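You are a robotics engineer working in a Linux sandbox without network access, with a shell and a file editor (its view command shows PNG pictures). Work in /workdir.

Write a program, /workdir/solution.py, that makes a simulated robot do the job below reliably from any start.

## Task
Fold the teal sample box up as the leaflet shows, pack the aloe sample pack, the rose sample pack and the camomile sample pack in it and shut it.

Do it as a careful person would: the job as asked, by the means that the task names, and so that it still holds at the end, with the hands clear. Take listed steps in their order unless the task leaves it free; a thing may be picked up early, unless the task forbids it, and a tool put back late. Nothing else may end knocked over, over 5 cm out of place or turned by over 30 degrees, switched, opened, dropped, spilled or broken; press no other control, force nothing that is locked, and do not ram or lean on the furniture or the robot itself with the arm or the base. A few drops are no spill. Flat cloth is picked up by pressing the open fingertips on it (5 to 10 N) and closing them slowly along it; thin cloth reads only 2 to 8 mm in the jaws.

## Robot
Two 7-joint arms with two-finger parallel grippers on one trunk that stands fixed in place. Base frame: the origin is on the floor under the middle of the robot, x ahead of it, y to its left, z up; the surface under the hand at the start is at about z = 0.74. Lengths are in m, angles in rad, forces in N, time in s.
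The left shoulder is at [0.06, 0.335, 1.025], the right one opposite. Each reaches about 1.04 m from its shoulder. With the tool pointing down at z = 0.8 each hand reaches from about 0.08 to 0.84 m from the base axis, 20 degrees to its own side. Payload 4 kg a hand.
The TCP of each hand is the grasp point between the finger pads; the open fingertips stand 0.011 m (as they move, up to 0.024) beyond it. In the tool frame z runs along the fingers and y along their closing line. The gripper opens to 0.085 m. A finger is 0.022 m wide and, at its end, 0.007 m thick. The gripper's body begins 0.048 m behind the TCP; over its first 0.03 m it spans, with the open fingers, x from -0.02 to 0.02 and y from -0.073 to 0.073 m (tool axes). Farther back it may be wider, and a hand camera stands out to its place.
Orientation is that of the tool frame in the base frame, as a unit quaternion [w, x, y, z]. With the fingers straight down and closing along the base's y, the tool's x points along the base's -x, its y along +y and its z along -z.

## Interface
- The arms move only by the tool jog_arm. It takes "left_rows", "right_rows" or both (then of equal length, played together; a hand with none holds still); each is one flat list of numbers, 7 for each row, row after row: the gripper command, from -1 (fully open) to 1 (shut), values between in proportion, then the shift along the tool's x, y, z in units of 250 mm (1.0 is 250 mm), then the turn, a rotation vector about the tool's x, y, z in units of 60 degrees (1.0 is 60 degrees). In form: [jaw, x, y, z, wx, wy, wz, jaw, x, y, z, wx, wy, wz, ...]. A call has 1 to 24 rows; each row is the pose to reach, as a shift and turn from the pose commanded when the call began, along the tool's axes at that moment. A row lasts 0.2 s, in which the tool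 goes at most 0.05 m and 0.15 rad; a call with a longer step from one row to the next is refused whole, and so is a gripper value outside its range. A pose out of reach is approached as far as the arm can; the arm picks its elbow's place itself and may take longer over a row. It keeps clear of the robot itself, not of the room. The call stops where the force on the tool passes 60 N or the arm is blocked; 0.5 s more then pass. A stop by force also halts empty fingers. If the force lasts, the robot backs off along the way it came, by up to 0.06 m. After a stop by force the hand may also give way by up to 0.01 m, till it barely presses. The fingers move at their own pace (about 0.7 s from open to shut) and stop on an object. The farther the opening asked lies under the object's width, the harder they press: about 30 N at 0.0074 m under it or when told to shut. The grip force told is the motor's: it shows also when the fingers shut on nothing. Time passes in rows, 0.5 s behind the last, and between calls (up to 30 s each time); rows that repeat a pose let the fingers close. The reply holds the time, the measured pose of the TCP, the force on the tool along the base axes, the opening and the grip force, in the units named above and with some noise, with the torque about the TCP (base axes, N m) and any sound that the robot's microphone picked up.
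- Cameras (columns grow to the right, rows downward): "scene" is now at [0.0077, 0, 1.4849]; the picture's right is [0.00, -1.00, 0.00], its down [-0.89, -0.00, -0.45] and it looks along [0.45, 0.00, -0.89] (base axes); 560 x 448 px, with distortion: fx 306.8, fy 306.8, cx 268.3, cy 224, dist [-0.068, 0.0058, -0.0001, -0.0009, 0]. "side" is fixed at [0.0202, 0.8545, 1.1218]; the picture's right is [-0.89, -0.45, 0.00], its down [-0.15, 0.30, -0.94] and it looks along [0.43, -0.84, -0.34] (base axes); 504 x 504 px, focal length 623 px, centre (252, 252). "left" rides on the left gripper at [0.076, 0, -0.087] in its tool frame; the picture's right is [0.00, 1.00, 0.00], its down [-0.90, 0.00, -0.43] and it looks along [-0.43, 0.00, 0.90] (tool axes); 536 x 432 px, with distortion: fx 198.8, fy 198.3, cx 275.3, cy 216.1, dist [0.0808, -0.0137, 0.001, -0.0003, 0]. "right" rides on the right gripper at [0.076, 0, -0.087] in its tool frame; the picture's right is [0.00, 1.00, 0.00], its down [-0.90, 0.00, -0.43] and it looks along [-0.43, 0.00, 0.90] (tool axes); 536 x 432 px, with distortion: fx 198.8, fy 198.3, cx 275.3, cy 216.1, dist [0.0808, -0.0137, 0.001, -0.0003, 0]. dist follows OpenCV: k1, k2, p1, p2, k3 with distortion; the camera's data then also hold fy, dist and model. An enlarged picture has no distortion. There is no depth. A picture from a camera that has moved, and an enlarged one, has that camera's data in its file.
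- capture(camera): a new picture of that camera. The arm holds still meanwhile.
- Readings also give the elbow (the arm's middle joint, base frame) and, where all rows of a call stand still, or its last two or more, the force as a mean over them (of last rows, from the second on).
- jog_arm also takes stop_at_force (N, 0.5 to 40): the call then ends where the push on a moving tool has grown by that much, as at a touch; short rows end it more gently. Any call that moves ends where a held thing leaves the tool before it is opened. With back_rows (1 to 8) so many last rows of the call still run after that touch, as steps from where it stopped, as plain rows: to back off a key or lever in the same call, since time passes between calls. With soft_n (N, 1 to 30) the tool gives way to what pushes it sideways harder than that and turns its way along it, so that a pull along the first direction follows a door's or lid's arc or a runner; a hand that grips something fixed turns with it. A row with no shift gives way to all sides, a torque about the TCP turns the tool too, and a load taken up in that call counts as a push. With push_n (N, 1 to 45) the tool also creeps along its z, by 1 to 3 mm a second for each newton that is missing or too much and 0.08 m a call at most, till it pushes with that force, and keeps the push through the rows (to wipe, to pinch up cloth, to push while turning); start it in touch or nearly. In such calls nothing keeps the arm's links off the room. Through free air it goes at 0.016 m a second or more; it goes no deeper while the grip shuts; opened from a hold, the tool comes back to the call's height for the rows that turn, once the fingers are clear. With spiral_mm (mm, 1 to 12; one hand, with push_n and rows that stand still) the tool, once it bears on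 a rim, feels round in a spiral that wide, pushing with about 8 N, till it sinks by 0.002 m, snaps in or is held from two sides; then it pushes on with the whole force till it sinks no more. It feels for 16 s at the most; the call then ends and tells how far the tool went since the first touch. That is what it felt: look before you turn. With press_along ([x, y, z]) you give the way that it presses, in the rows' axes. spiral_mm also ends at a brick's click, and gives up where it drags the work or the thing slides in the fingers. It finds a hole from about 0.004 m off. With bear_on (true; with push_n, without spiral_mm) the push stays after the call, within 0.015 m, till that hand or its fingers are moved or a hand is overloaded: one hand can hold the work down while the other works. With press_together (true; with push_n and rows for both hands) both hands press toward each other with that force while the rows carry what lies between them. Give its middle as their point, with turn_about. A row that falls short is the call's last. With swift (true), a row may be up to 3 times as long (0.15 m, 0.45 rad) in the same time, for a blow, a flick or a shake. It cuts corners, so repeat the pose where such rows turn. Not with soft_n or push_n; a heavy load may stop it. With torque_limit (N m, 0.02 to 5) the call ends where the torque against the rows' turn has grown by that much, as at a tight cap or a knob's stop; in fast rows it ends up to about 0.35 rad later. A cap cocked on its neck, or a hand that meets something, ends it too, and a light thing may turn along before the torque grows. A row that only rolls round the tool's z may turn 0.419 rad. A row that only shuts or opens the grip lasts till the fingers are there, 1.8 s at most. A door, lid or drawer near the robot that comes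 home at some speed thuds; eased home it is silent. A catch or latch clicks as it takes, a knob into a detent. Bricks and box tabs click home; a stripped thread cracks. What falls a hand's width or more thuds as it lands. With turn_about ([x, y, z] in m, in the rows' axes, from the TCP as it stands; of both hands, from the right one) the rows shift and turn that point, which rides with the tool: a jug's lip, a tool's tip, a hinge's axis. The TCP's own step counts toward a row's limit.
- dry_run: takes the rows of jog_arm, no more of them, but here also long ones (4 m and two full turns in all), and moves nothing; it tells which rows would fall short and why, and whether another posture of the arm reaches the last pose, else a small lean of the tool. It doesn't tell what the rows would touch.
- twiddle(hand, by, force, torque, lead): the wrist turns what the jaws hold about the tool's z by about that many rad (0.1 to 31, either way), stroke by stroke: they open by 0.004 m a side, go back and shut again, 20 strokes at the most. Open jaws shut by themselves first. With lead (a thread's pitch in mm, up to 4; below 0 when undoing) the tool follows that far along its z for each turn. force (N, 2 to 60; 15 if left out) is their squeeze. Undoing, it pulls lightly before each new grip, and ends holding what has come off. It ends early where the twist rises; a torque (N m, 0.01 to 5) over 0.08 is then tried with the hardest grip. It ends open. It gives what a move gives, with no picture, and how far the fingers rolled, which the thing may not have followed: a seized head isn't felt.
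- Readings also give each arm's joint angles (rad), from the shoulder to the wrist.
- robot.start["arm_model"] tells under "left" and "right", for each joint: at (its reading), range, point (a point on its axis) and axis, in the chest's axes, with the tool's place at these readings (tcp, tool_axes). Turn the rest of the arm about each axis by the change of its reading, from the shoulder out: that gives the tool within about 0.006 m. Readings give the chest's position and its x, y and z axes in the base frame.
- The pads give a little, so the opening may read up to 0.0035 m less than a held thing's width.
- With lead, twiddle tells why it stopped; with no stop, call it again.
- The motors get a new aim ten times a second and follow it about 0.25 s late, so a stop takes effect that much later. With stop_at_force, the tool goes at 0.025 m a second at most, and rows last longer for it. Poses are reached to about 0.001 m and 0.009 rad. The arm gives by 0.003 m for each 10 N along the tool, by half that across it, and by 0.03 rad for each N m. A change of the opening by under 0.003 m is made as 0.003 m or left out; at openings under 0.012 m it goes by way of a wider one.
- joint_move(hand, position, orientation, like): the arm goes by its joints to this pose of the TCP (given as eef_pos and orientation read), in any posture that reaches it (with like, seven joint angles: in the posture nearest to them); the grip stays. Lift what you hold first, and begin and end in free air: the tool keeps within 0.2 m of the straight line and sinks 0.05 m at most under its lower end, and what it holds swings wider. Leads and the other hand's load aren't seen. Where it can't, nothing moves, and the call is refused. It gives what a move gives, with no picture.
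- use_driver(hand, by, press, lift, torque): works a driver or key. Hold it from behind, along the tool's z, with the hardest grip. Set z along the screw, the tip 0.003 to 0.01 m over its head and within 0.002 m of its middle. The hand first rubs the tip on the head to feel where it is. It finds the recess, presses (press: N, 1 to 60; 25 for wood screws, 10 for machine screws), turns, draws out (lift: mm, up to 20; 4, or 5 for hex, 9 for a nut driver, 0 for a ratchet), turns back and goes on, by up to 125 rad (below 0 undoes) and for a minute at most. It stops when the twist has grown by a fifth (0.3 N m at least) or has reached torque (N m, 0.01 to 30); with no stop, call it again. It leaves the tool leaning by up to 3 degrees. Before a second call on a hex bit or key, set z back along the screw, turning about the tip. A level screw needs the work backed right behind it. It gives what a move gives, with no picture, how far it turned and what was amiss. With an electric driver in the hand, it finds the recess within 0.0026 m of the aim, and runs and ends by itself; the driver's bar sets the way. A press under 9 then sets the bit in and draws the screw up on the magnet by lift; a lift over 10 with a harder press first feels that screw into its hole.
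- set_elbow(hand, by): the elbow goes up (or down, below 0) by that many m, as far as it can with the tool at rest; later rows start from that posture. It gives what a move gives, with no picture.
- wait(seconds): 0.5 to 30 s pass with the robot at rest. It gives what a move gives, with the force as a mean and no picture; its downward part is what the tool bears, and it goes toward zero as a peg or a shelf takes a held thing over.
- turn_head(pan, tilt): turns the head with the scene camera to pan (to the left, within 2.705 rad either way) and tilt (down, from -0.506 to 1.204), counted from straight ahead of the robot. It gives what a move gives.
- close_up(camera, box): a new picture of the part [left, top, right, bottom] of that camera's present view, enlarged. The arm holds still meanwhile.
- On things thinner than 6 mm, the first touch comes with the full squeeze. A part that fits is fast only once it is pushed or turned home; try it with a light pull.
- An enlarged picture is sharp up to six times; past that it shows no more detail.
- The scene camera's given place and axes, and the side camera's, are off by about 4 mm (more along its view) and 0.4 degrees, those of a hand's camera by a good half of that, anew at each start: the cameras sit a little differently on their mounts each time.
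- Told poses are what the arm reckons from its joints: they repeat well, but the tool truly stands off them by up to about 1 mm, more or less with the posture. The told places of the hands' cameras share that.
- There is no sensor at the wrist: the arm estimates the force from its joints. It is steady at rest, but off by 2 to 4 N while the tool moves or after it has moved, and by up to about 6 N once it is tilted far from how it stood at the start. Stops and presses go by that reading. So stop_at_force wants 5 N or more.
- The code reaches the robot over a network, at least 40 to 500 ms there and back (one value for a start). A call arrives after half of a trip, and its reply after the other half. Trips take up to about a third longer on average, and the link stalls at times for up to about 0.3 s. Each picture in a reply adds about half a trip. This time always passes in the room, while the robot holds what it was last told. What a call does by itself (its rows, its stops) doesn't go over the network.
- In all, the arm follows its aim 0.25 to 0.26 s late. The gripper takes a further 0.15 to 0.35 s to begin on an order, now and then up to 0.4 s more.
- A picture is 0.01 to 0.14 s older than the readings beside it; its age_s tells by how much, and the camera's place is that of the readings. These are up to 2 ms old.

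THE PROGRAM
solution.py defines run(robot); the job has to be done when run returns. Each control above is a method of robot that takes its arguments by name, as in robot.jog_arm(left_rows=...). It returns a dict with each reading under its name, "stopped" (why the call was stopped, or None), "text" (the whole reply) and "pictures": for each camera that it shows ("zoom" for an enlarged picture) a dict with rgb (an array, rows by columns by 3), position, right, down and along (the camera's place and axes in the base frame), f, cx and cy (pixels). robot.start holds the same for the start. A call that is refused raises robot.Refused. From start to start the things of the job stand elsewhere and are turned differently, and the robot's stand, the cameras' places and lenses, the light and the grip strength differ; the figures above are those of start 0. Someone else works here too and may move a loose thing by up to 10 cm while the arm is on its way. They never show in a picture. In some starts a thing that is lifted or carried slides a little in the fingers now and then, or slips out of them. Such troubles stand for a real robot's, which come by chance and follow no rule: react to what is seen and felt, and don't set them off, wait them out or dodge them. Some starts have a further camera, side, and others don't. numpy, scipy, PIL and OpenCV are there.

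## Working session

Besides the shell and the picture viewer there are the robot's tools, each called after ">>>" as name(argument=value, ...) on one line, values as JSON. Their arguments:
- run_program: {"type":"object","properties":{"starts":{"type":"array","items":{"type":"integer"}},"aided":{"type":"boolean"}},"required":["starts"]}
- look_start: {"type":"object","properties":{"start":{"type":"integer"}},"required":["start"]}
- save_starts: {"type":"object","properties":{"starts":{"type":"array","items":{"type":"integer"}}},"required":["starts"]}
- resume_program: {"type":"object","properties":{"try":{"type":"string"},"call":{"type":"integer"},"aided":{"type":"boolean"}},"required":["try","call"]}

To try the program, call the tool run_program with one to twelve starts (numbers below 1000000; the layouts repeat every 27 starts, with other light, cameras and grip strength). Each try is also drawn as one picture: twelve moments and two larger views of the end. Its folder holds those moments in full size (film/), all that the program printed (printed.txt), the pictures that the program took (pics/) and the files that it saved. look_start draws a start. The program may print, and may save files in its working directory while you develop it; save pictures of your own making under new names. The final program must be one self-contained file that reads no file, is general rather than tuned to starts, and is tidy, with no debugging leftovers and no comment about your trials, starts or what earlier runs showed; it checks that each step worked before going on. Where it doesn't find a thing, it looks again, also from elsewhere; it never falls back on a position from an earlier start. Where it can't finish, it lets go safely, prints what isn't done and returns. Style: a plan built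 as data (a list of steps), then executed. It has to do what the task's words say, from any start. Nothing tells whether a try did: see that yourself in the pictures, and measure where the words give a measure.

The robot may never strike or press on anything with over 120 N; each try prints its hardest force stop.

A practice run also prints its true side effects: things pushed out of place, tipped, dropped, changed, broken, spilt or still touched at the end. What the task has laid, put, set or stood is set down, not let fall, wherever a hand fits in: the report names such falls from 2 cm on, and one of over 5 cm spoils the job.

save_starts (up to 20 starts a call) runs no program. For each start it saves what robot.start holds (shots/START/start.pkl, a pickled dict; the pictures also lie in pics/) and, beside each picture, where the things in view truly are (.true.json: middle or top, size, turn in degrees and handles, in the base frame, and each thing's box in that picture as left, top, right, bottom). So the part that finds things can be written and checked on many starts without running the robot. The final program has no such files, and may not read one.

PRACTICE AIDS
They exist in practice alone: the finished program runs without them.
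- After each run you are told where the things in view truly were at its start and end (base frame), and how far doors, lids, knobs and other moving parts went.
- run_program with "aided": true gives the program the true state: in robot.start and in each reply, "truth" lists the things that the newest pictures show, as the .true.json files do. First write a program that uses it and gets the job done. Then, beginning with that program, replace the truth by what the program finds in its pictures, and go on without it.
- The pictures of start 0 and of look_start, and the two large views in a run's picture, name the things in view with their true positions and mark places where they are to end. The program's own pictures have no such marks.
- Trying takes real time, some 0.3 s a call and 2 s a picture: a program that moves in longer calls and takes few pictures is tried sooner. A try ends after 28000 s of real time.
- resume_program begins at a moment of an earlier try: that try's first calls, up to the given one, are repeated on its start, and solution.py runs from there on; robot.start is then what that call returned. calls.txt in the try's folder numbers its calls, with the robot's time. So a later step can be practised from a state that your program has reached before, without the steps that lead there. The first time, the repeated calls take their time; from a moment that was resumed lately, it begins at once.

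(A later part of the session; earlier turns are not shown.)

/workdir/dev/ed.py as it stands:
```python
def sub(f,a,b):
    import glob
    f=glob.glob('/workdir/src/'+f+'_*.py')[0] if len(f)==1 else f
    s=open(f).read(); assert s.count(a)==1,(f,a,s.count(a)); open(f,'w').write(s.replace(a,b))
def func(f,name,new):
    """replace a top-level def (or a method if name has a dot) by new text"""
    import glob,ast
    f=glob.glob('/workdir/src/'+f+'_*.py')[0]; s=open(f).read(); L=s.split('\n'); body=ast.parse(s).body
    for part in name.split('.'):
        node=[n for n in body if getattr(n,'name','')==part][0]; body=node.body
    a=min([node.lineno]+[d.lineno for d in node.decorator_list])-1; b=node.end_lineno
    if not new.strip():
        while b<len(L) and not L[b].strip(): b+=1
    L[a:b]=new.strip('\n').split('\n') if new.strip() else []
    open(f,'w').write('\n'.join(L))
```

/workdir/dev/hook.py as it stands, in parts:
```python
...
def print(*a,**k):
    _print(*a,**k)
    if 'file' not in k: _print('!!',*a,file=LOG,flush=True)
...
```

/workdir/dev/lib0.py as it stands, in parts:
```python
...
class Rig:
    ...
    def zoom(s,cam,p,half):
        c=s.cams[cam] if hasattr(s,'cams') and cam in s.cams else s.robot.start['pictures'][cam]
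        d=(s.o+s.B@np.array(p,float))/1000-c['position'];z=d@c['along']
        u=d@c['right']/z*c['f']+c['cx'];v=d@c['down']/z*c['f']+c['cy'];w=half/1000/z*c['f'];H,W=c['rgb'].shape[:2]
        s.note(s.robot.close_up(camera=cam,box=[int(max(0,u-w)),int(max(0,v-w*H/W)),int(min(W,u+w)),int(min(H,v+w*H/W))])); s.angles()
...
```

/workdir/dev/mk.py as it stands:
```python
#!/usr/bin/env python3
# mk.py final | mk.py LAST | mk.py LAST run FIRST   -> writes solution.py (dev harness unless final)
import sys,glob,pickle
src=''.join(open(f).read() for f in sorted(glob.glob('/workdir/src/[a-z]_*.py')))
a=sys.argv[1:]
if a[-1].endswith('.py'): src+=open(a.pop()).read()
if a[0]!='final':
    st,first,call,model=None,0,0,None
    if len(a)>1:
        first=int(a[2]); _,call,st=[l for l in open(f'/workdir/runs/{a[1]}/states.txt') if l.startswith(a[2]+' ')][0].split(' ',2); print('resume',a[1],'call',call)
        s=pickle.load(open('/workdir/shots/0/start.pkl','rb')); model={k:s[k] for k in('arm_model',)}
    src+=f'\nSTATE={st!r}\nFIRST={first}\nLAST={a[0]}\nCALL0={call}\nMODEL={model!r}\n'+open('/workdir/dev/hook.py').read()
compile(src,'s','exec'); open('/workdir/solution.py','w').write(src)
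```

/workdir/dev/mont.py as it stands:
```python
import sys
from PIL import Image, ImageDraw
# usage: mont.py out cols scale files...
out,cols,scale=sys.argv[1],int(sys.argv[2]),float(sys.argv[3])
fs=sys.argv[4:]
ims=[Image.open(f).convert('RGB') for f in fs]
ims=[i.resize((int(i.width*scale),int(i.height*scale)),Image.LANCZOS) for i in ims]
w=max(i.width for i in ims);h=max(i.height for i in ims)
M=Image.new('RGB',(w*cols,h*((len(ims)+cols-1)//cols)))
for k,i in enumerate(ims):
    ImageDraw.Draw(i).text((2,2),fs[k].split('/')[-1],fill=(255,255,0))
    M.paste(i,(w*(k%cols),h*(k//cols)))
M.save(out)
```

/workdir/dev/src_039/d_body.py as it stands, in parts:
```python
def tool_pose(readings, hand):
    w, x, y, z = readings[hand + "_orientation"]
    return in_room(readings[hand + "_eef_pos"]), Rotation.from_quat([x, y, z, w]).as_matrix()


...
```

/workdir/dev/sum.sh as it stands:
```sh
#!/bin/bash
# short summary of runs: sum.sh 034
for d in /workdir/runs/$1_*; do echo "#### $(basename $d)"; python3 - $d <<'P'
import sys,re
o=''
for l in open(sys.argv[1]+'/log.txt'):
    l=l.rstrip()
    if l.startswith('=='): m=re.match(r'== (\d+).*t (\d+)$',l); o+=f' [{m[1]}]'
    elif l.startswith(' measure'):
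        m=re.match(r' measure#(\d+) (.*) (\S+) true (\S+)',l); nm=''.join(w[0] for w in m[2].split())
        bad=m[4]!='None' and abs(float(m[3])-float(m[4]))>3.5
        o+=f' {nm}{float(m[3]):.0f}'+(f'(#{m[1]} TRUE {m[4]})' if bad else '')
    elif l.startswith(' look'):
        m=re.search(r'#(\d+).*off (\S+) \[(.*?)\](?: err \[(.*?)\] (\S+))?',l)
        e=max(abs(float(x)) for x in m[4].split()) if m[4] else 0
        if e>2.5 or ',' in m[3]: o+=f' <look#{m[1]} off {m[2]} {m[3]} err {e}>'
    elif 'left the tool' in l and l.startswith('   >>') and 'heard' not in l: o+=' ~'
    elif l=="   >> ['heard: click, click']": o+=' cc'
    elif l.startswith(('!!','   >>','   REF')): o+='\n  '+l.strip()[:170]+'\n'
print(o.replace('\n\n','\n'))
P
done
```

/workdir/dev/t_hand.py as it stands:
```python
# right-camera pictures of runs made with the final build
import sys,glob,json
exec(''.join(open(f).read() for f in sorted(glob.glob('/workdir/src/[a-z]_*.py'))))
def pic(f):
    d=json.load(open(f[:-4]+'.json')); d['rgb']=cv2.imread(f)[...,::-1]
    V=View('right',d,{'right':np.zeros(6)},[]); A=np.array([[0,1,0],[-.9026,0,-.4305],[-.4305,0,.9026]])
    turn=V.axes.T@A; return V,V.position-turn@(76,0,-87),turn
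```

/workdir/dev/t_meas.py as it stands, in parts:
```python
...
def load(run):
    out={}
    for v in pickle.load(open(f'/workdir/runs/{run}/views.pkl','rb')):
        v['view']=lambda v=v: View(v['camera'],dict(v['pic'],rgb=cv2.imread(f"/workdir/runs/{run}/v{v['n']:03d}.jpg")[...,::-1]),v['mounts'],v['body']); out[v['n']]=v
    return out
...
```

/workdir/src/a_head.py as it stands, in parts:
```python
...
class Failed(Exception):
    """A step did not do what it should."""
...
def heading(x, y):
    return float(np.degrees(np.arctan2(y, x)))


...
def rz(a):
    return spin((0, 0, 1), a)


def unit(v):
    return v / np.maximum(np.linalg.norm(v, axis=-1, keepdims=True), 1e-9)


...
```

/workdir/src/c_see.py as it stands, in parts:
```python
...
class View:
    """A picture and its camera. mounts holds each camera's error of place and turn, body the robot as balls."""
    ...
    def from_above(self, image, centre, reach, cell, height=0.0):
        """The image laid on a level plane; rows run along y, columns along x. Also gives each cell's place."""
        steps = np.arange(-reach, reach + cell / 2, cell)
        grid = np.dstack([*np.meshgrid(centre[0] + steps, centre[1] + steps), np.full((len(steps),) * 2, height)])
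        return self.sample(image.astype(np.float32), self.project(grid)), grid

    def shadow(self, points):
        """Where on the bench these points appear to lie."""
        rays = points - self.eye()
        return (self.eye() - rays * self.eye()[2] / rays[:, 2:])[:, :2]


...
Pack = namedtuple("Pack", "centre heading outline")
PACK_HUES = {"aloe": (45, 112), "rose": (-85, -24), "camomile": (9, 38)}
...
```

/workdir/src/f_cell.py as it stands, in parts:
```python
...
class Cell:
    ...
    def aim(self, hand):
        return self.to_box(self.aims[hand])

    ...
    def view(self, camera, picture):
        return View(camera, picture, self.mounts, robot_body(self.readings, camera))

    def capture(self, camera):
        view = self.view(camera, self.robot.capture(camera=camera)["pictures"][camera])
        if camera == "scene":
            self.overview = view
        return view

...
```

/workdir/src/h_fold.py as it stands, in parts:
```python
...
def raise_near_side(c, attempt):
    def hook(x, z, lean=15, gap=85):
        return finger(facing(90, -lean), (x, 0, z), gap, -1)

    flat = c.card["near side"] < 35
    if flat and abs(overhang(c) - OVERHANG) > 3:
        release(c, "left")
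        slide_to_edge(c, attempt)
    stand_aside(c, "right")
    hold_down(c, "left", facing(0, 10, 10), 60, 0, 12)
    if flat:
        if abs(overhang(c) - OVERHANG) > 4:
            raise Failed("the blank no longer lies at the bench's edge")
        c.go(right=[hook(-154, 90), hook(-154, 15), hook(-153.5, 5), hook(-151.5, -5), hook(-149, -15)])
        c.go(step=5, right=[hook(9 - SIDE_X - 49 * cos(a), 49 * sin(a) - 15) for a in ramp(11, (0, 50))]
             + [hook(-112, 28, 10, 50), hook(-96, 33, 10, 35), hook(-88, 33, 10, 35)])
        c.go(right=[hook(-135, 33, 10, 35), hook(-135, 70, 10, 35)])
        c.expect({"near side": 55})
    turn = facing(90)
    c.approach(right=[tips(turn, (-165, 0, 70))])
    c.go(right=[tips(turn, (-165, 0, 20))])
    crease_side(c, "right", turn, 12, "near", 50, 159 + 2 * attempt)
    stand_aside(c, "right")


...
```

```bash
cd /workdir && cat > /tmp/e.py <<'E'
import sys; sys.path.insert(0,'/workdir/dev')
from ed import *
func('c','find_pack','''
def pack_colour(view, name, centre, reach, height):
    """Where on a level plane near centre a pack's colour (hues counted from the wood's) shows: mask and places."""
    low, high = PACK_HUES[name]
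    hue = (view.hue - view.wood_hue + 180) % 360 - 180
    coloured = (view.saturation > (0.42 if name == "camomile" else 0.16)) & (view.value > 0.3)
    mask, grid = view.from_above(coloured & (hue > low) & (hue < high), centre, reach, 1.0, height)
    return cv2.morphologyEx((mask > 0.5).astype(np.uint8), cv2.MORPH_OPEN, np.ones((3, 3))), grid


def find_pack(view, name, centre, reach):
    """The patch of a pack's size and colour near centre, or None."""
    mask, grid = pack_colour(view, name, centre, reach, 16.0)
    mask, found = cv2.morphologyEx(mask, cv2.MORPH_CLOSE, np.ones((7, 7))), []
    for contour in cv2.findContours(mask, cv2.RETR_EXTERNAL, cv2.CHAIN_APPROX_SIMPLE)[0]:
        hull = cv2.convexHull(contour)
        middle, sides, angle = cv2.minAreaRect(hull)
        misfit = abs(max(sides) - 100) + abs(min(sides) - 52)
        if misfit < 40 and cv2.contourArea(contour) > 1500:
            outline = cv2.boxPoints((middle, sides, angle)) + grid[0, 0, :2]
            found.append((misfit, Pack(outline.mean(0), angle + (90 if sides[1] > sides[0] else 0), outline)))
    return min(found, key=lambda item: item[0])[1] if found else None
''')
E
python3 /tmp/e.py; cat > /tmp/t1.py <<'E'
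import sys; sys.path.insert(0,'/workdir/dev')
from t_hand import *
ims=[]
for d in sorted(glob.glob('/workdir/runs/046_*')):
    print(d)
    for f in sorted(glob.glob(d+'/pics/*right.png'))[2:]:
        V,tcp,turn=pic(f)
        if tcp[2]>65: continue
        o=''
        for name in PACK_HUES:
            mask,grid=pack_colour(V,name,tcp,110,tcp[2]-11)
            along,across,_=((grid[mask>0]-tcp)@rz(heading(*turn[:2,0]))).T
            a=along[(abs(across)<22)&(along>0)&(along<100)]
            if len(a): o+=f'  {name} n={len(a)} max {a.max():.1f} p99 {np.percentile(a,99):.1f}'
        print('  ',f.split('/')[-1],tcp.round(0),o)
E
python3 /tmp/t1.py
```

```text
/workdir/runs/046_start501
   243_right.png [ 594. -142.   56.]   camomile n=1529 max 50.2 p99 48.9
   247_right.png [457. 117.  47.]   camomile n=1623 max 50.5 p99 49.5
   263_right.png [ 418. -169.   56.]   aloe n=1639 max 51.2 p99 50.2
   267_right.png [404. 115.  47.]   aloe n=1070 max 51.8 p99 51.3  camomile n=1115 max 100.0 p99 99.7
   285_right.png [404. 115.  58.]   aloe n=1019 max 50.0 p99 50.0  camomile n=1145 max 100.0 p99 100.0
   301_right.png [404. 116.  58.]   aloe n=963 max 49.4 p99 49.2  camomile n=1063 max 100.0 p99 99.8
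   317_right.png [405. 117.  58.]   aloe n=1000 max 49.9 p99 49.4  camomile n=1028 max 100.0 p99 99.7
/workdir/runs/046_start529
   240_right.png [ 582. -159.   54.]   camomile n=1633 max 52.0 p99 50.0
   243_right.png [454. 125.  45.]   camomile n=1659 max 51.2 p99 50.2
   260_right.png [ 331. -242.   55.]   aloe n=1602 max 50.0 p99 49.0
   263_right.png [401. 126.  45.]   aloe n=1422 max 49.9 p99 48.9  camomile n=1071 max 100.0 p99 99.9
   281_right.png [ 436. -190.   54.]   rose n=1595 max 49.7 p99 48.5
   284_right.png [402. 163.  46.]   rose n=1422 max 50.0 p99 48.1  camomile n=574 max 100.0 p99 99.3
/workdir/runs/046_start557
   221_right.png [ 524. -225.   55.]   camomile n=1597 max 52.0 p99 50.7
   224_right.png [456. 123.  46.]   camomile n=1594 max 51.5 p99 50.2
   241_right.png [ 272. -219.   55.]   aloe n=1506 max 48.1 p99 46.9
   244_right.png [403. 119.  45.]   aloe n=1357 max 47.8 p99 46.8  camomile n=1240 max 100.0 p99 99.7
   261_right.png [ 382. -218.   55.]   rose n=1649 max 49.9 p99 48.6
   264_right.png [401. 159.  46.]   rose n=1557 max 50.7 p99 49.7  camomile n=600 max 100.0 p99 99.7
/workdir/runs/046_start585
   239_right.png [ 564. -156.   56.]   camomile n=1549 max 51.2 p99 49.2
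   242_right.png [452. 118.  46.]   camomile n=1533 max 50.6 p99 48.9
   259_right.png [ 363. -167.   55.]   aloe n=1528 max 49.3 p99 48.3
   275_right.png [ 364. -168.   55.]   aloe n=1494 max 47.7 p99 46.4
   291_right.png [ 364. -167.   55.]   aloe n=1485 max 48.2 p99 47.0
   307_right.png [ 364. -169.   55.]   aloe n=1502 max 48.2 p99 47.1
/workdir/runs/046_start613
   238_right.png [638. -33.  56.]   camomile n=1503 max 49.5 p99 48.2
   241_right.png [461. 121.  46.]   camomile n=1509 max 48.6 p99 47.5
   258_right.png [378. -73.  55.]   aloe n=1407 max 47.2 p99 45.9
   261_right.png [408. 122.  46.]   aloe n=1118 max 47.5 p99 46.4  camomile n=1458 max 100.0 p99 99.6
   277_right.png [406. 122.  58.]   aloe n=1110 max 48.6 p99 47.7  camomile n=1242 max 100.0 p99 99.6
   293_right.png [405. 122.  58.]   aloe n=1015 max 48.1 p99 47.1  camomile n=1284 max 100.0 p99 99.6
   309_right.png [406. 123.  58.]   aloe n=1228 max 48.2 p99 47.1  camomile n=1232 max 100.0 p99 99.6
/workdir/runs/046_start642
   247_right.png [ 633. -174.   55.]   camomile n=1478 max 48.3 p99 47.1
   250_right.png [455. 125.  46.]   camomile n=1446 max 47.6 p99 46.8
   267_right.png [ 375. -202.   56.]   aloe n=1586 max 51.1 p99 49.7
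   270_right.png [402. 124.  46.]   aloe n=1129 max 51.3 p99 50.4  camomile n=1064 max 100.0 p99 99.7
   288_right.png [401. 122.  58.]   aloe n=1105 max 50.7 p99 49.7  camomile n=1088 max 100.0 p99 99.8
   304_right.png [401. 121.  58.]   aloe n=1013 max 50.6 p99 50.2  camomile n=1113 max 100.0 p99 99.7
   320_right.png [400. 120.  58.]   aloe n=1134 max 50.4 p99 49.9  camomile n=1131 max 100.0 p99 99.7
/workdir/runs/046_start671
   220_right.png [ 679. -107.   55.]   camomile n=1736 max 54.2 p99 52.5
   223_right.png [468. 129.  46.]   camomile n=1739 max 53.2 p99 52.1
   240_right.png [ 389. -212.   55.]   aloe n=1647 max 51.7 p99 50.4
   244_right.png [414. 131.  45.]   aloe n=1287 max 50.9 p99 49.9  camomile n=1131 max 100.0 p99 99.9
   261_right.png [ 500. -170.   55.]   rose n=1742 max 51.9 p99 51.0
   264_right.png [415. 169.  46.]   rose n=1540 max 51.9 p99 50.9  camomile n=582 max 100.0 p99 99.9
/workdir/runs/046_start701
   240_right.png [ 633. -134.   54.]   camomile n=1593 max 50.7 p99 49.8
   243_right.png [461. 123.  47.]   camomile n=1611 max 50.6 p99 49.6
   260_right.png [ 411. -159.   55.]   aloe n=1578 max 50.7 p99 50.4
   263_right.png [408. 122.  46.]   aloe n=1260 max 50.4 p99 49.7  camomile n=1168 max 100.0 p99 99.7
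   280_right.png [ 493. -161.   55.]   rose n=1681 max 51.3 p99 50.3
   283_right.png [407. 160.  47.]   rose n=1478 max 51.4 p99 50.3  camomile n=571 max 100.0 p99 99.8
```

```bash
cd /workdir && grep -n "def pack_colour\|def find_pack" src/c_see.py && cat > /tmp/e.py <<'E'
import sys; sys.path.insert(0,'/workdir/dev')
from ed import *
func('j','offset_in_hand','''
def offset_in_hand(c, name):
    """How far the held pack's middle is from the grasp point, judged by its end under the hand's camera."""
    if c.readings["right_grip_force"] < 1.0:
        c.holds["right"] = None
        raise Failed(f"the {name} pack is not in the fingers")
    tcp, turn = tool_pose(c.readings, "right")
    mask, grid = pack_colour(c.capture("right"), name, tcp, 90, tcp[2] - 11)
    along, across, _ = ((grid[mask > 0] - tcp) @ rz(heading(*turn[:2, 0]))).T
    seen = along[abs(across) < 22]
    excess = np.percentile(seen, 99.5) - 49 if len(seen) > 100 else 0.0
    return excess * unit(c.aim("right").turn[:2, 0])
''')
E
python3 /tmp/e.py; grep -n "find_pack(" src/*.py
cat > /tmp/t2.py <<'E'
import sys; sys.path.insert(0,'/workdir/dev')
from t_hand import *
for d in sorted(glob.glob('/workdir/runs/046_*')):
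    print(d)
    for f in sorted(glob.glob(d+'/pics/*right.png'))[2:]:
        V,tcp,turn=pic(f)
        if tcp[2]<65: continue
        o=''
        for name in PACK_HUES:
            p=find_pack(V,name,tcp,200)
            if p and np.linalg.norm(p.centre-tcp[:2])<25:
                s=sorted(np.linalg.norm(np.diff(p.outline[:3],axis=0),axis=1))
                val,grid=V.from_above(V.value,p.centre,20,1.0,16)
                m,g=pack_colour(V,name,p.centre,60,16.)
                o+=f' {name} {s[1]:.0f}x{s[0]:.0f} area {m.sum()} val5 {np.percentile(val,5):.2f}'
        print('  ',f.split('/')[-1],tcp[2].round(0),o)
E
python3 /tmp/t2.py
```

```text
186:def pack_colour(view, name, centre, reach, height):
195:def find_pack(view, name, centre, reach):
src/c_see.py:195:def find_pack(view, name, centre, reach):
src/g_hold.py:90:        pack = find_pack(view, name, middle, 330)
src/j_pack.py:15:    pack = find_pack(c.close_up(middle[None], 170), name, middle, 220)
src/j_pack.py:18:        pack = find_pack(c.close_up(middle[None], 330), name, middle, 420)
src/j_pack.py:22:            pack = find_pack(c.capture("right"), name, middle, 420)
src/j_pack.py:69:        expected, pack = pack, find_pack(c.capture("right"), name, pack.centre, 200)
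src/j_pack.py:138:    pack = find_pack(c.close_up(middle[None], 150), name, middle, 170)
/workdir/runs/046_start501
   237_right.png 100.0  camomile 102x52 area 4266 val5 0.46
   239_right.png 80.0  camomile 102x52 area 4334 val5 0.46
   257_right.png 101.0  aloe 95x50 area 4176 val5 0.40
   259_right.png 81.0  aloe 97x51 area 4056 val5 0.33
   278_right.png 104.0  aloe 97x53 area 4323 val5 0.49
   280_right.png 83.0  aloe 98x53 area 4320 val5 0.44
   294_right.png 103.0  aloe 96x53 area 4314 val5 0.55
   296_right.png 83.0  aloe 97x53 area 4304 val5 0.48
   310_right.png 103.0  aloe 98x53 area 4336 val5 0.55
   312_right.png 84.0  aloe 97x53 area 4377 val5 0.51
/workdir/runs/046_start529
   234_right.png 99.0  camomile 99x51 area 3885 val5 0.57
   236_right.png 79.0  camomile 98x50 area 4010 val5 0.56
   254_right.png 99.0  aloe 93x50 area 3973 val5 0.47
   256_right.png 79.0  aloe 93x49 area 3912 val5 0.42
   274_right.png 99.0  rose 93x50 area 3850 val5 0.65
   276_right.png 79.0  rose 93x50 area 3829 val5 0.57
/workdir/runs/046_start557
   214_right.png 99.0  camomile 101x52 area 4044 val5 0.59
   216_right.png 78.0  camomile 101x52 area 4209 val5 0.53
   235_right.png 100.0  aloe 95x51 area 4085 val5 0.40
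   237_right.png 80.0  aloe 95x51 area 3970 val5 0.35
   255_right.png 100.0  rose 96x51 area 4124 val5 0.59
   257_right.png 80.0  rose 95x51 area 4128 val5 0.53
/workdir/runs/046_start585
   233_right.png 100.0  camomile 100x52 area 4202 val5 0.42
   235_right.png 80.0  camomile 101x51 area 4172 val5 0.41
   253_right.png 99.0  aloe 95x51 area 3877 val5 0.29
   255_right.png 79.0  aloe 94x51 area 3798 val5 0.27
   269_right.png 100.0  aloe 95x51 area 3933 val5 0.34
   271_right.png 80.0  aloe 94x50 area 3827 val5 0.31
   285_right.png 100.0  aloe 95x50 area 3951 val5 0.35
   287_right.png 80.0  aloe 94x50 area 3722 val5 0.27
   300_right.png 100.0  aloe 94x50 area 3924 val5 0.35
   303_right.png 80.0  aloe 94x50 area 3779 val5 0.29
/workdir/runs/046_start613
   231_right.png 101.0  camomile 98x50 area 4041 val5 0.59
   233_right.png 81.0  camomile 98x50 area 4002 val5 0.54
   251_right.png 100.0  aloe 93x50 area 3890 val5 0.52
   253_right.png 80.0  aloe 93x49 area 3835 val5 0.47
   271_right.png 103.0  aloe 97x51 area 4229 val5 0.58
   273_right.png 83.0  aloe 94x52 area 4075 val5 0.50
   287_right.png 103.0  aloe 96x52 area 4225 val5 0.58
   289_right.png 83.0  aloe 96x51 area 4057 val5 0.52
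   303_right.png 102.0  aloe 96x51 area 4214 val5 0.59
   305_right.png 83.0  aloe 95x51 area 4078 val5 0.51
/workdir/runs/046_start642
   241_right.png 99.0  camomile 100x51 area 4095 val5 0.46
   243_right.png 80.0  camomile 99x51 area 4074 val5 0.44
   261_right.png 100.0  aloe 94x51 area 4049 val5 0.41
   263_right.png 80.0  aloe 94x51 area 3999 val5 0.38
   282_right.png 103.0  aloe 95x52 area 4251 val5 0.54
   284_right.png 83.0  aloe 96x51 area 4119 val5 0.46
   298_right.png 103.0  aloe 96x52 area 4156 val5 0.57
   300_right.png 83.0  aloe 96x52 area 4128 val5 0.51
   314_right.png 103.0  aloe 95x52 area 4163 val5 0.56
   316_right.png 83.0  aloe 96x52 area 4190 val5 0.56
/workdir/runs/046_start671
   214_right.png 100.0  camomile 98x51 area 4038 val5 0.62
   216_right.png 80.0  camomile 98x51 area 4033 val5 0.52
   234_right.png 99.0  aloe 92x50 area 3884 val5 0.48
   236_right.png 80.0  aloe 92x50 area 3855 val5 0.44
   254_right.png 99.0  rose 94x50 area 3911 val5 0.65
   256_right.png 80.0  rose 92x50 area 3908 val5 0.62
/workdir/runs/046_start701
   233_right.png 99.0  camomile 98x50 area 4018 val5 0.59
   235_right.png 79.0  camomile 98x50 area 3990 val5 0.57
   254_right.png 100.0  aloe 92x49 area 3892 val5 0.48
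   256_right.png 80.0  aloe 92x49 area 3839 val5 0.45
   274_right.png 100.0  rose 93x50 area 3965 val5 0.62
   276_right.png 80.0  rose 93x50 area 3928 val5 0.62
```

```bash
cd /workdir && grep -n "excess" src/j_pack.py; cat > /tmp/t3.py <<'E'
import sys; sys.path.insert(0,'/workdir/dev')
import t_hand
from t_hand import *
old=pack_colour
def mk(ch):
    def pc(view, name, centre, reach, height):
        low, high = PACK_HUES[name]
        hue = (view.hue - view.wood_hue + 180) % 360 - 180
        coloured = (view.saturation > (0.42 if name == "camomile" else 0.16)) & (view.value > ch)
        mask, grid = view.from_above(coloured & (hue > low) & (hue < high), centre, reach, 1.0, height)
        return cv2.morphologyEx((mask > 0.5).astype(np.uint8), cv2.MORPH_OPEN, np.ones((3, 3))), grid
    return pc
import collections
res=collections.defaultdict(list)
for d in sorted(glob.glob('/workdir/runs/046_*')):
    for f in sorted(glob.glob(d+'/pics/*right.png'))[2:]:
        V,tcp,turn=pic(f)
        if tcp[2]<65: continue
        val=V.value.copy()
        for name in PACK_HUES:
            t_hand.pack_colour=old; V.value=val
            p=find_pack(V,name,tcp,200)
            if p and np.linalg.norm(p.centre-tcp[:2])<25:
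                for gain in (1.25,1,0.8,0.65):
                    V.value=val*gain
                    for lim in (0.3,0.25,0.2,0.15):
                        t_hand.pack_colour=mk(lim)
                        q=find_pack(V,name,tcp,200)
                        res[gain,lim].append(np.linalg.norm(q.centre-p.centre) if q else 99)
for k,v in res.items():
    v=np.array(v); print(k,len(v),'lost',(v==99).sum(),'max',v[v<99].max().round(1),'n>2',(v[v<99]>2).sum())
E
python3 /tmp/t3.py
```

```text
101:    excess = np.percentile(seen, 99.5) - 49 if len(seen) > 100 else 0.0
102:    return excess * unit(c.aim("right").turn[:2, 0])
(1.25, 0.3) 64 lost 0 max 0.9 n>2 0
(1.25, 0.25) 64 lost 0 max 1.0 n>2 0
(1.25, 0.2) 64 lost 0 max 1.4 n>2 0
(1.25, 0.15) 64 lost 0 max 1.4 n>2 0
(1, 0.3) 64 lost 0 max 0.0 n>2 0
(1, 0.25) 64 lost 0 max 0.9 n>2 0
(1, 0.2) 64 lost 0 max 1.0 n>2 0
(1, 0.15) 64 lost 0 max 1.4 n>2 0
(0.8, 0.3) 64 lost 0 max 0.5 n>2 0
(0.8, 0.25) 64 lost 0 max 0.1 n>2 0
(0.8, 0.2) 64 lost 0 max 0.9 n>2 0
(0.8, 0.15) 64 lost 0 max 1.4 n>2 0
(0.65, 0.3) 64 lost 3 max 9.1 n>2 10
(0.65, 0.25) 64 lost 0 max 0.5 n>2 0
(0.65, 0.2) 64 lost 0 max 0.1 n>2 0
(0.65, 0.15) 64 lost 0 max 0.9 n>2 0
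```

```bash
cd /workdir && cat > /tmp/t4.py <<'E'
import sys; sys.path.insert(0,'/workdir/dev')
import t_hand
from t_hand import *
def mk(ch):
    def pc(view, name, centre, reach, height):
        low, high = PACK_HUES[name]
        hue = (view.hue - view.wood_hue + 180) % 360 - 180
        coloured = (view.saturation > (0.42 if name == "camomile" else 0.16)) & (view.value > ch)
        mask, grid = view.from_above(coloured & (hue > low) & (hue < high), centre, reach, 1.0, height)
        return cv2.morphologyEx((mask > 0.5).astype(np.uint8), cv2.MORPH_OPEN, np.ones((3, 3))), grid
    return pc
for d in sorted(glob.glob('/workdir/runs/046_*')):
    o=''
    for f in sorted(glob.glob(d+'/pics/*right.png'))[2:]:
        V,tcp,turn=pic(f)
        if tcp[2]>65: continue
        best=None
        for name in PACK_HUES:
            mask,grid=mk(.2)(V,name,tcp,90,tcp[2]-11)
            along,across,_=((grid[mask>0]-tcp)@rz(heading(*turn[:2,0]))).T
            n=((abs(across)<22)&(abs(along)<40)).sum()
            if n>300: o+=f' {name[0]}{np.percentile(along[abs(across)<22],99.5)-49:+.1f}'
    print(d[-8:],o)
    o=''
    for f in sorted(glob.glob(d+'/pics/*zoom.png')):
        n=int(f.split('/')[-1][:3])
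        if 20<n<205: continue
        dd=json.load(open(f[:-4]+'.json')); dd['rgb']=cv2.imread(f)[...,::-1]
        V=View('scene',dd,{'scene':np.zeros(6)},[])
        mid=V.shadow((V.position+100*(V.axes[2]+V.axes[0]*(V.size[0]/2-V.centre[0])/V.focal[0]+V.axes[1]*(V.size[1]/2-V.centre[1])/V.focal[1]))[None])[0]
        for name in PACK_HUES:
            r=[]
            for lim in (.3,.2):
                t_hand.pack_colour=mk(lim); r.append(find_pack(V,name,mid,330))
            if bool(r[0])!=bool(r[1]): o+=f' [{n} {name} {bool(r[0])} {bool(r[1])}]'
            elif r[0]: o+=f' {np.linalg.norm(r[0].centre-r[1].centre):.0f}'
    print('   zoom',o)
E
python3 /tmp/t4.py
```

```text
start501  c-0.2 c+0.4 a+1.2 a+1.7 a+1.0 a+0.1 a+0.4
   zoom  0 0 0 0 0 0 0 0 0 0 0 0 0 0 0 0 0 1 0 0 0 0 0 0 0
start529  c+1.0 c+1.2 a+0.0 a-0.1 r-0.5 r-0.9
   zoom  0 0 0 0 0 0 0 0 0 0 0 0 0 0 0 0 0 0 0 0 0 0 0 0 0 1 0 0 0 0
start557  c+1.6 c+1.4 a-2.2 a-2.3 r-0.4 r+0.7
   zoom  0 0 0 0 0 0 0 0 0 0 0 0 0 0 0 0 0 0 0 0 0 0 0 0 1 0 0 0
start585  c+0.2 c-0.1 a-0.7 a-2.6 a-2.0 a-1.9
   zoom  0 0 0 0 0 0 0 0 0 0 0 0 0 0 0 0 0 0 0
start613  c-0.9 c-1.6 a-3.2 a-2.6 a-1.4 a-1.6 a-1.9
   zoom  0 0 0 0 0 0 0 0 0 0 0 0 0 0 1 0 1 0 0 1 0 0 0 0 0 0 0
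start642  c-1.9 c-2.3 a+0.7 a+1.3 a+0.7 a+0.8 a+1.0
   zoom  0 0 0 0 0 0 0 0 0 0 0 0 0 0 0 2 0 0 0 1 0 0 0
start671  c+3.5 c+3.1 a+1.4 a+1.0 r+2.0 r+1.9
   zoom  0 0 0 0 0 0 0 0 0 0 1 0 1 0 1 0 0 0 0 1 0 0 0 0 0 1 0 0 0 0
start701  c+0.8 c+0.6 a+1.4 a+0.8 r+1.3 r+1.3
   zoom  0 0 0 0 0 0 0 0 0 0 0 0 0 0 0 0 0 0 0 0 0 0 0 0 0 0 0 0 0 0 0
```

```bash
cd /workdir && cat runs/046_start642/printed.txt; grep -n "" runs/046_start642/calls.txt | sed -n '165,215p' | cut -c1-170; cat dev/hook.py
```

```text
Not right yet: fold the near side up
Not right yet: turn the far wing up
Could not pack the aloe sample pack: the aloe pack is not to be seen in the fingers
Could not pack the aloe sample pack: the aloe pack is not to be seen in the fingers
Could not pack the aloe sample pack: the aloe pack is not to be seen in the fingers
Could not pack the aloe sample pack: the aloe pack is not to be seen in the fingers
Not done: pack the aloe sample pack; pack the rose sample pack; shut the lid
165:165 314.0 s jog_arm
166:166 316.1 s jog_arm
167:167 316.2 s close_up
168:168 320.1 s jog_arm
169:169 323.8 s jog_arm
170:170 329.2 s jog_arm
171:171 331.2 s jog_arm
172:172 333.2 s jog_arm
173:173 333.2 s close_up
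174:174 337.9 s jog_arm
175:175 343.5 s jog_arm
176:176 347.9 s jog_arm
177:177 347.9 s close_up
178:178 348.1 s close_up
179:179 348.4 s close_up
180:180 352.3 s jog_arm
181:181 356.9 s jog_arm
182:182 363.0 s jog_arm
183:183 364.1 s jog_arm
184:184 364.2 s close_up
185:185 364.4 s close_up
186:186 364.7 s close_up
187:187 368.1 s jog_arm
188:188 370.7 s jog_arm
189:189 372.1 s jog_arm
190:190 374.5 s jog_arm
191:191 377.5 s jog_arm
192:192 382.3 s jog_arm
193:193 387.7 s jog_arm
194:194 388.7 s jog_arm
195:195 391.7 s jog_arm
196:196 391.8 s close_up
197:197 392.0 s close_up
198:198 392.3 s close_up
199:199 394.5 s jog_arm
200:200 394.6 s close_up
201:201 394.9 s close_up
202:202 398.3 s jog_arm
203:203 398.4 s capture
204:204 399.4 s jog_arm
205:205 399.5 s capture
206:206 402.4 s jog_arm
207:207 404.6 s jog_arm
208:208 405.9 s jog_arm
209:209 406.0 s capture
210:210 406.2 s close_up
211:211 410.3 s jog_arm
212:212 410.4 s capture
213:213 413.9 s jog_arm
214:214 415.4 s jog_arm
215:215 418.4 s jog_arm

# ---- dev harness
import pickle,json,os
np.set_printoptions(precision=1,suppress=True,linewidth=200)
LOG=open('log.txt','w')
def log(*a): print(*a,file=LOG,flush=True)
_print=print
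def print(*a,**k):
    _print(*a,**k)
    if 'file' not in k: _print('!!',*a,file=LOG,flush=True)
def tname(n):
    n=n.replace('teal sample box','').replace(' sample pack','').strip() or 'box'
    return n.replace('left','near').replace('right','far').replace('lid wing','wing').replace('lid flap','flap')
class Spy:
    def __init__(s,r): s.r=r; s.start=r.start; s.Refused=r.Refused; s.n=CALL0; s.T={}; s.seen={}; s.pic=0; s.t=0
    def __getattr__(s,name):
        def f(**k):
            s.n+=1
            try: rep=getattr(s.r,name)(**k)
            except s.Refused as e: log('   REFUSED',name,e); raise
            s.t=rep.get('clock',s.t)
            if rep.get('truth') and rep.get('pictures'): s.seen={tname(t['name']):t for t in rep['truth']}; s.T.update(s.seen)
            if name in('jog_arm','joint_move','wait'):
                ex=[l for l in rep['text'].split('\n') if l and 'joints allow' not in l and not l.startswith(('clock','left_','right_','chest','head','hardest','stops so'))]
                if ex: log('   >>',ex)
            return rep
        return f
_go,_look,_measure,_fit,_fp=Cell.go,Cell.look,Cell.measure,fit_card,find_pack
SH=[];VIEWS=[]
Cell.force=lambda c,h: rz(-c.card["yaw"])@np.array(c.readings[h+"_ft_force"])
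def fit_card(views,card,*a,**k):
    r=_fit(views,card,*a,**k); SH.append(round(float(r[1]),2)); return r
def find_pack(view,name,*a,**k):
    p=_fp(view,name,*a,**k); t=CELL.robot.T.get(name,{})
    log('   pack',name,view.camera,None if p is None else (p.centre,round(p.heading),np.linalg.norm(np.diff(p.outline[:3],axis=0),axis=1)),'true',t.get('centre'),t.get('yaw')); return p
def go(c,step=45,wary=False,**w):
    try: _go(c,step,wary,**w)
    finally: log(f'  go#{c.robot.n} t{c.robot.t:.0f}',' | '.join(f"{h[0]} {c.to_box(Pose(*tool_pose(c.readings,h),0)).tcp} F{c.force(h).round().astype(int)} g{c.gap(h):.1f}/{c.readings[h+'_grip_force']:.0f}"+(f" q{np.array(c.readings[h+'_joint angles'])}" if h in w else '') for h in HANDS))
def tr(c):
    S=c.robot.seen; o=''
    if 'box' in S: o+=f"err {np.array([c.card['x'],c.card['y']])-in_room(S['box']['centre'])[:2]} {c.card['yaw']-S['box']['yaw']:.1f} "
    return o+', '.join(f"{n} {c.card[n]:.0f}/{t['now']:.0f}" for n,t in S.items() if 'now' in t and n in c.card and (n in c.springy or abs(t['now']-c.card[n])>5))
def look(c):
    SH.clear(); r=None
    try: r=_look(c); return r
    finally: log(f' look#{c.robot.n}',np.array([c.card[k] for k in PLACE]),'off',r and round(r,1),SH,tr(c))
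def measure(c,name,*a):
    r=_measure(c,name,*a); VIEWS[-1]['measure']=(name,*a); log(f' measure#{c.robot.n}',name,r,'true',c.robot.seen.get(name,{}).get('now')); return r
_view=Cell.view
def view(c,camera,picture):
    v=_view(c,camera,picture)
    if hasattr(c,'card'):
        cv2.imwrite(f'v{c.robot.n:03d}.jpg',picture['rgb'][...,::-1],[cv2.IMWRITE_JPEG_QUALITY,95,cv2.IMWRITE_JPEG_SAMPLING_FACTOR,0x111111])
        VIEWS.append(dict(n=c.robot.n,camera=camera,pic={k:x for k,x in picture.items() if k!='rgb'},mounts=dict(c.mounts),body=v.body,card=dict(c.card),springy=set(c.springy),truth=c.robot.seen))
    return v
Cell.go,Cell.look,Cell.measure,Cell.view=go,look,measure,view
def state(c):
    return json.dumps(dict(card=c.card,mounts=c.mounts,springy=sorted(c.springy),holds=c.holds,bench_edge=c.bench_edge,packs=c.packs,aims=c.aims,clicks=c.clicks),default=lambda x:x.tolist())
def run(robot):
    global CELL
    robot=Spy(robot)
    if STATE:
        robot.start={**robot.start,**robot.wait(seconds=0.5),**robot.capture(camera='scene'),**MODEL}
    c=CELL=Cell(robot)
    if STATE:
        s=json.loads(STATE); c.card,c.holds,c.bench_edge,c.clicks,c.springy=s['card'],s['holds'],s['bench_edge'],s['clicks'],set(s['springy'])
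        c.mounts.update({k:np.array(v) for k,v in s['mounts'].items()}); c.packs={k:Pack(*map(np.array,v)) for k,v in s['packs'].items()}; c.aims={k:Pose(np.array(a),np.array(b),j) for k,(a,b,j) in s['aims'].items()}
    try:
        for i,step in list(enumerate(PLAN))[FIRST:LAST]:
            log(f'== {i} {step.title} call {robot.n} t {robot.t:.0f}'); open('states.txt','a').write(f'{i} {robot.n} {state(c)}\n')
            if not carry_out(c,step): let_go(c); print('NOT DONE',i,step.title); return
        open('states.txt','a').write(f'{i+1} {robot.n} {state(c)}\n'); print('done to',i)
    finally: pickle.dump(VIEWS,open('views.pkl','wb'))
```

```bash
cd /workdir && python3 - <<'E'
import sys; sys.path.insert(0,'/workdir/dev')
from ed import *
sub('c','else 0.16)) & (view.value > 0.3)','else 0.16)) & (view.value > 0.2)')
E
sed -n '140,168p' runs/046_start642/calls.txt | tr '\n' ';'; ls runs/046_start642/pics | grep -E '^1[4-7].*png' | tr '\n' ' '; dev/sum.sh 039 | cut -c1-420
```

```text
140 250.7 s jog_arm;141 256.1 s jog_arm;142 257.2 s jog_arm;143 258.6 s jog_arm;144 258.7 s close_up;145 258.9 s close_up;146 260.6 s jog_arm;147 263.2 s jog_arm;148 264.6 s jog_arm;149 266.7 s jog_arm;150 269.7 s jog_arm;151 274.5 s jog_arm;152 277.1 s jog_arm;153 279.7 s jog_arm;154 279.8 s close_up;155 280.0 s close_up;156 285.6 s jog_arm;157 289.4 s jog_arm;158 294.7 s jog_arm;159 296.7 s jog_arm;160 298.9 s jog_arm;161 298.9 s close_up;162 302.4 s jog_arm;163 306.4 s jog_arm;164 311.8 s jog_arm;165 314.0 s jog_arm;166 316.1 s jog_arm;167 316.2 s close_up;168 320.1 s jog_arm;141_zoom.png 142_zoom.png 156_zoom.png 158_zoom.png 167_zoom.png 168_zoom.png 174_zoom.png 175_zoom.png #### 039_start271
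 [0] [1] [2] ns87 nfe-21 ns86 [3] fs57 ~ fs78 fbe-28 fs79 [4] nfe78 [5] ffe78 [6] fw50 [7] [8] cc [9] [10] nbe93 [11] fbe94 [12] bw38 [13] fw58 [14] nw57 [15] bw-0 nw89 [16] bw0 fw88 [17] bw35 f48 [18] [19] [20] [21] bw38 l98
  !! done to 21

#### 039_start299
 [0] [1] [2] ns78 nfe-26 ns78 [3] fs58 ~ fs79 fbe-26 fs79 [4] nfe77 [5] ffe78 [6] fw50 [7] [8] cc [9] [10] nbe94 [11] fbe94 [12] bw36 [13] fw60 [14] nw58 [15] bw2 nw92 [16] bw-0 fw89 [17] bw35 f46 [18] [19] [20] [21] bw36 l97
  !! done to 21

#### 039_start329
 [0] [1] [2]
  >> ['right hand out of reach, approached as far as the arm can: row 2 (row 2: the arm would meet the other arm; short by 0.012 m and 0.0 rad)']
  !! Could not fold the near side up: a pose is 12 mm out of reach
  >> ['right hand out of reach, approached as far as the arm can: row 3 (row 3: the arm would meet the other arm; short by 0.023 m and 0.0 rad)']
  !! The right hand could not draw right back: a pose is 23 mm out of reach
  >> ['right hand out of reach, approached as far as the arm can: row 7 (row 7: the arm would meet the other arm; short by 0.005 m and 0.0 rad)']
 ns78 nfe-33 ns79 [3] fs54 ~ fs78 fbe-26 fs78 [4] nfe78 [5] ffe77 [6] fw50 [7] ~ [8] cc [9] [10] nbe92 [11] fbe94 [12] bw36 [13] fw54 [14] nw57 [15] bw-2 nw88 [16] bw0 fw90 [17] bw36 f48 [18] [19] [20] [21] bw35 l97
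  !! done to 21

#### 039_start358
 [0] [1] [2] ns75 nfe-18 ns75
  !! Not right yet: fold the near side up
 ns92 nfe-30 ns92 [3] fs56 ~ fs76 fbe-21 fs76
  !! Not right yet: fold the far side up
 fs2 ~
  !! Not right yet: fold the far side up
 fs76 ~ fs94 fbe-38 fs94 [4] nfe78 [5] ffe78 [6] fw48 [7] [8] cc [9] [10] nbe94 [11] fbe94 [12] bw37 [13] fw60 [14] nw57 [15] bw0 nw92 [16] bw0 fw91 [17] bw34 f46 [18] [19] [20] [21] bw36 l98
  !! done to 21

#### 039_start387
 [0] [1] [2] ns77 nfe-30 ns77
  !! Not right yet: fold the near side up
 ns81 nfe-33 ns81 [3] fs57 ~ fs79 fbe-28 fs79 [4] nfe80 [5] ffe78 [6] fw51 [7] [8] cc [9] [10] nbe92 [11] fbe94 [12] bw35 [13] fw58 [14] nw57 [15] bw2 nw90 [16] bw0 fw90 [17] bw34 f50 [18] [19] [20] [21] bw36 l96
  !! done to 21

#### 039_start416
 [0] [1] [2] ns88 nfe-20 ns88 [3] fs58 ~ fs78 fbe-26 fs78 [4] nfe74 [5] ffe78 [6] fw50 [7] [8] cc [9] [10] nbe93 [11] fbe93 [12] bw36 [13] fw60 [14] nw56 [15] bw0 nw92 [16] bw-0 fw91 [17] bw36 f49 [18] [19] [20] [21] bw37 l96
  !! done to 21

#### 039_start444
 [0] [1] [2] ns86 nfe-20 ns86 [3] fs60 ~ fs79 fbe-28 fs79 [4] nfe78 [5] ffe77 [6] fw50 [7] [8] cc [9] [10] nbe95 [11] fbe93 [12] bw35 [13] fw58 [14] nw57 [15] bw1 nw88 [16] bw-0 fw84 [17] bw36 f48 [18] [19] [20] [21] bw35 l95
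  !! done to 21

#### 039_start472
 [0] [1] [2] ns76 nfe-44 ns76
  !! Not right yet: fold the near side up
 ns91 nfe-32 ns92 [3] fs55 ~ fs78 fbe-28 fs78 [4] nfe78 [5] ffe78 [6] fw50 [7] [8] cc [9] [10] nbe93 [11] fbe95 [12] bw36 [13] fw64 [14] nw56 [15] bw0 nw90 [16] bw0 fw90 [17] bw35 f48 [18] [19] [20] [21] bw35 l94
  !! done to 21
```

```bash
cd /workdir && python3 - <<'E'
import sys; sys.path.insert(0,'/workdir/dev')
from ed import *
sub('h','"near", 50, 159 + 2 * attempt)','"near", 50, 160 + attempt)')
calls=[l.split() for l in open('runs/046_start642/calls.txt') if 'close_up' in l]
import glob
z=sorted(glob.glob('runs/046_start642/pics/*zoom.png'))
print(len(calls),len(z))
sel=[f for c,f in zip(calls,z) if int(c[0]) in (155,161,167,173)]
print(sel)
import os; os.system('python3 dev/mont.py /tmp/m.png 2 1 '+' '.join(sel))
E
python3 dev/mk.py final
```

```text
78 78
['runs/046_start642/pics/186_zoom.png', 'runs/046_start642/pics/193_zoom.png', 'runs/046_start642/pics/200_zoom.png', 'runs/046_start642/pics/207_zoom.png']
```

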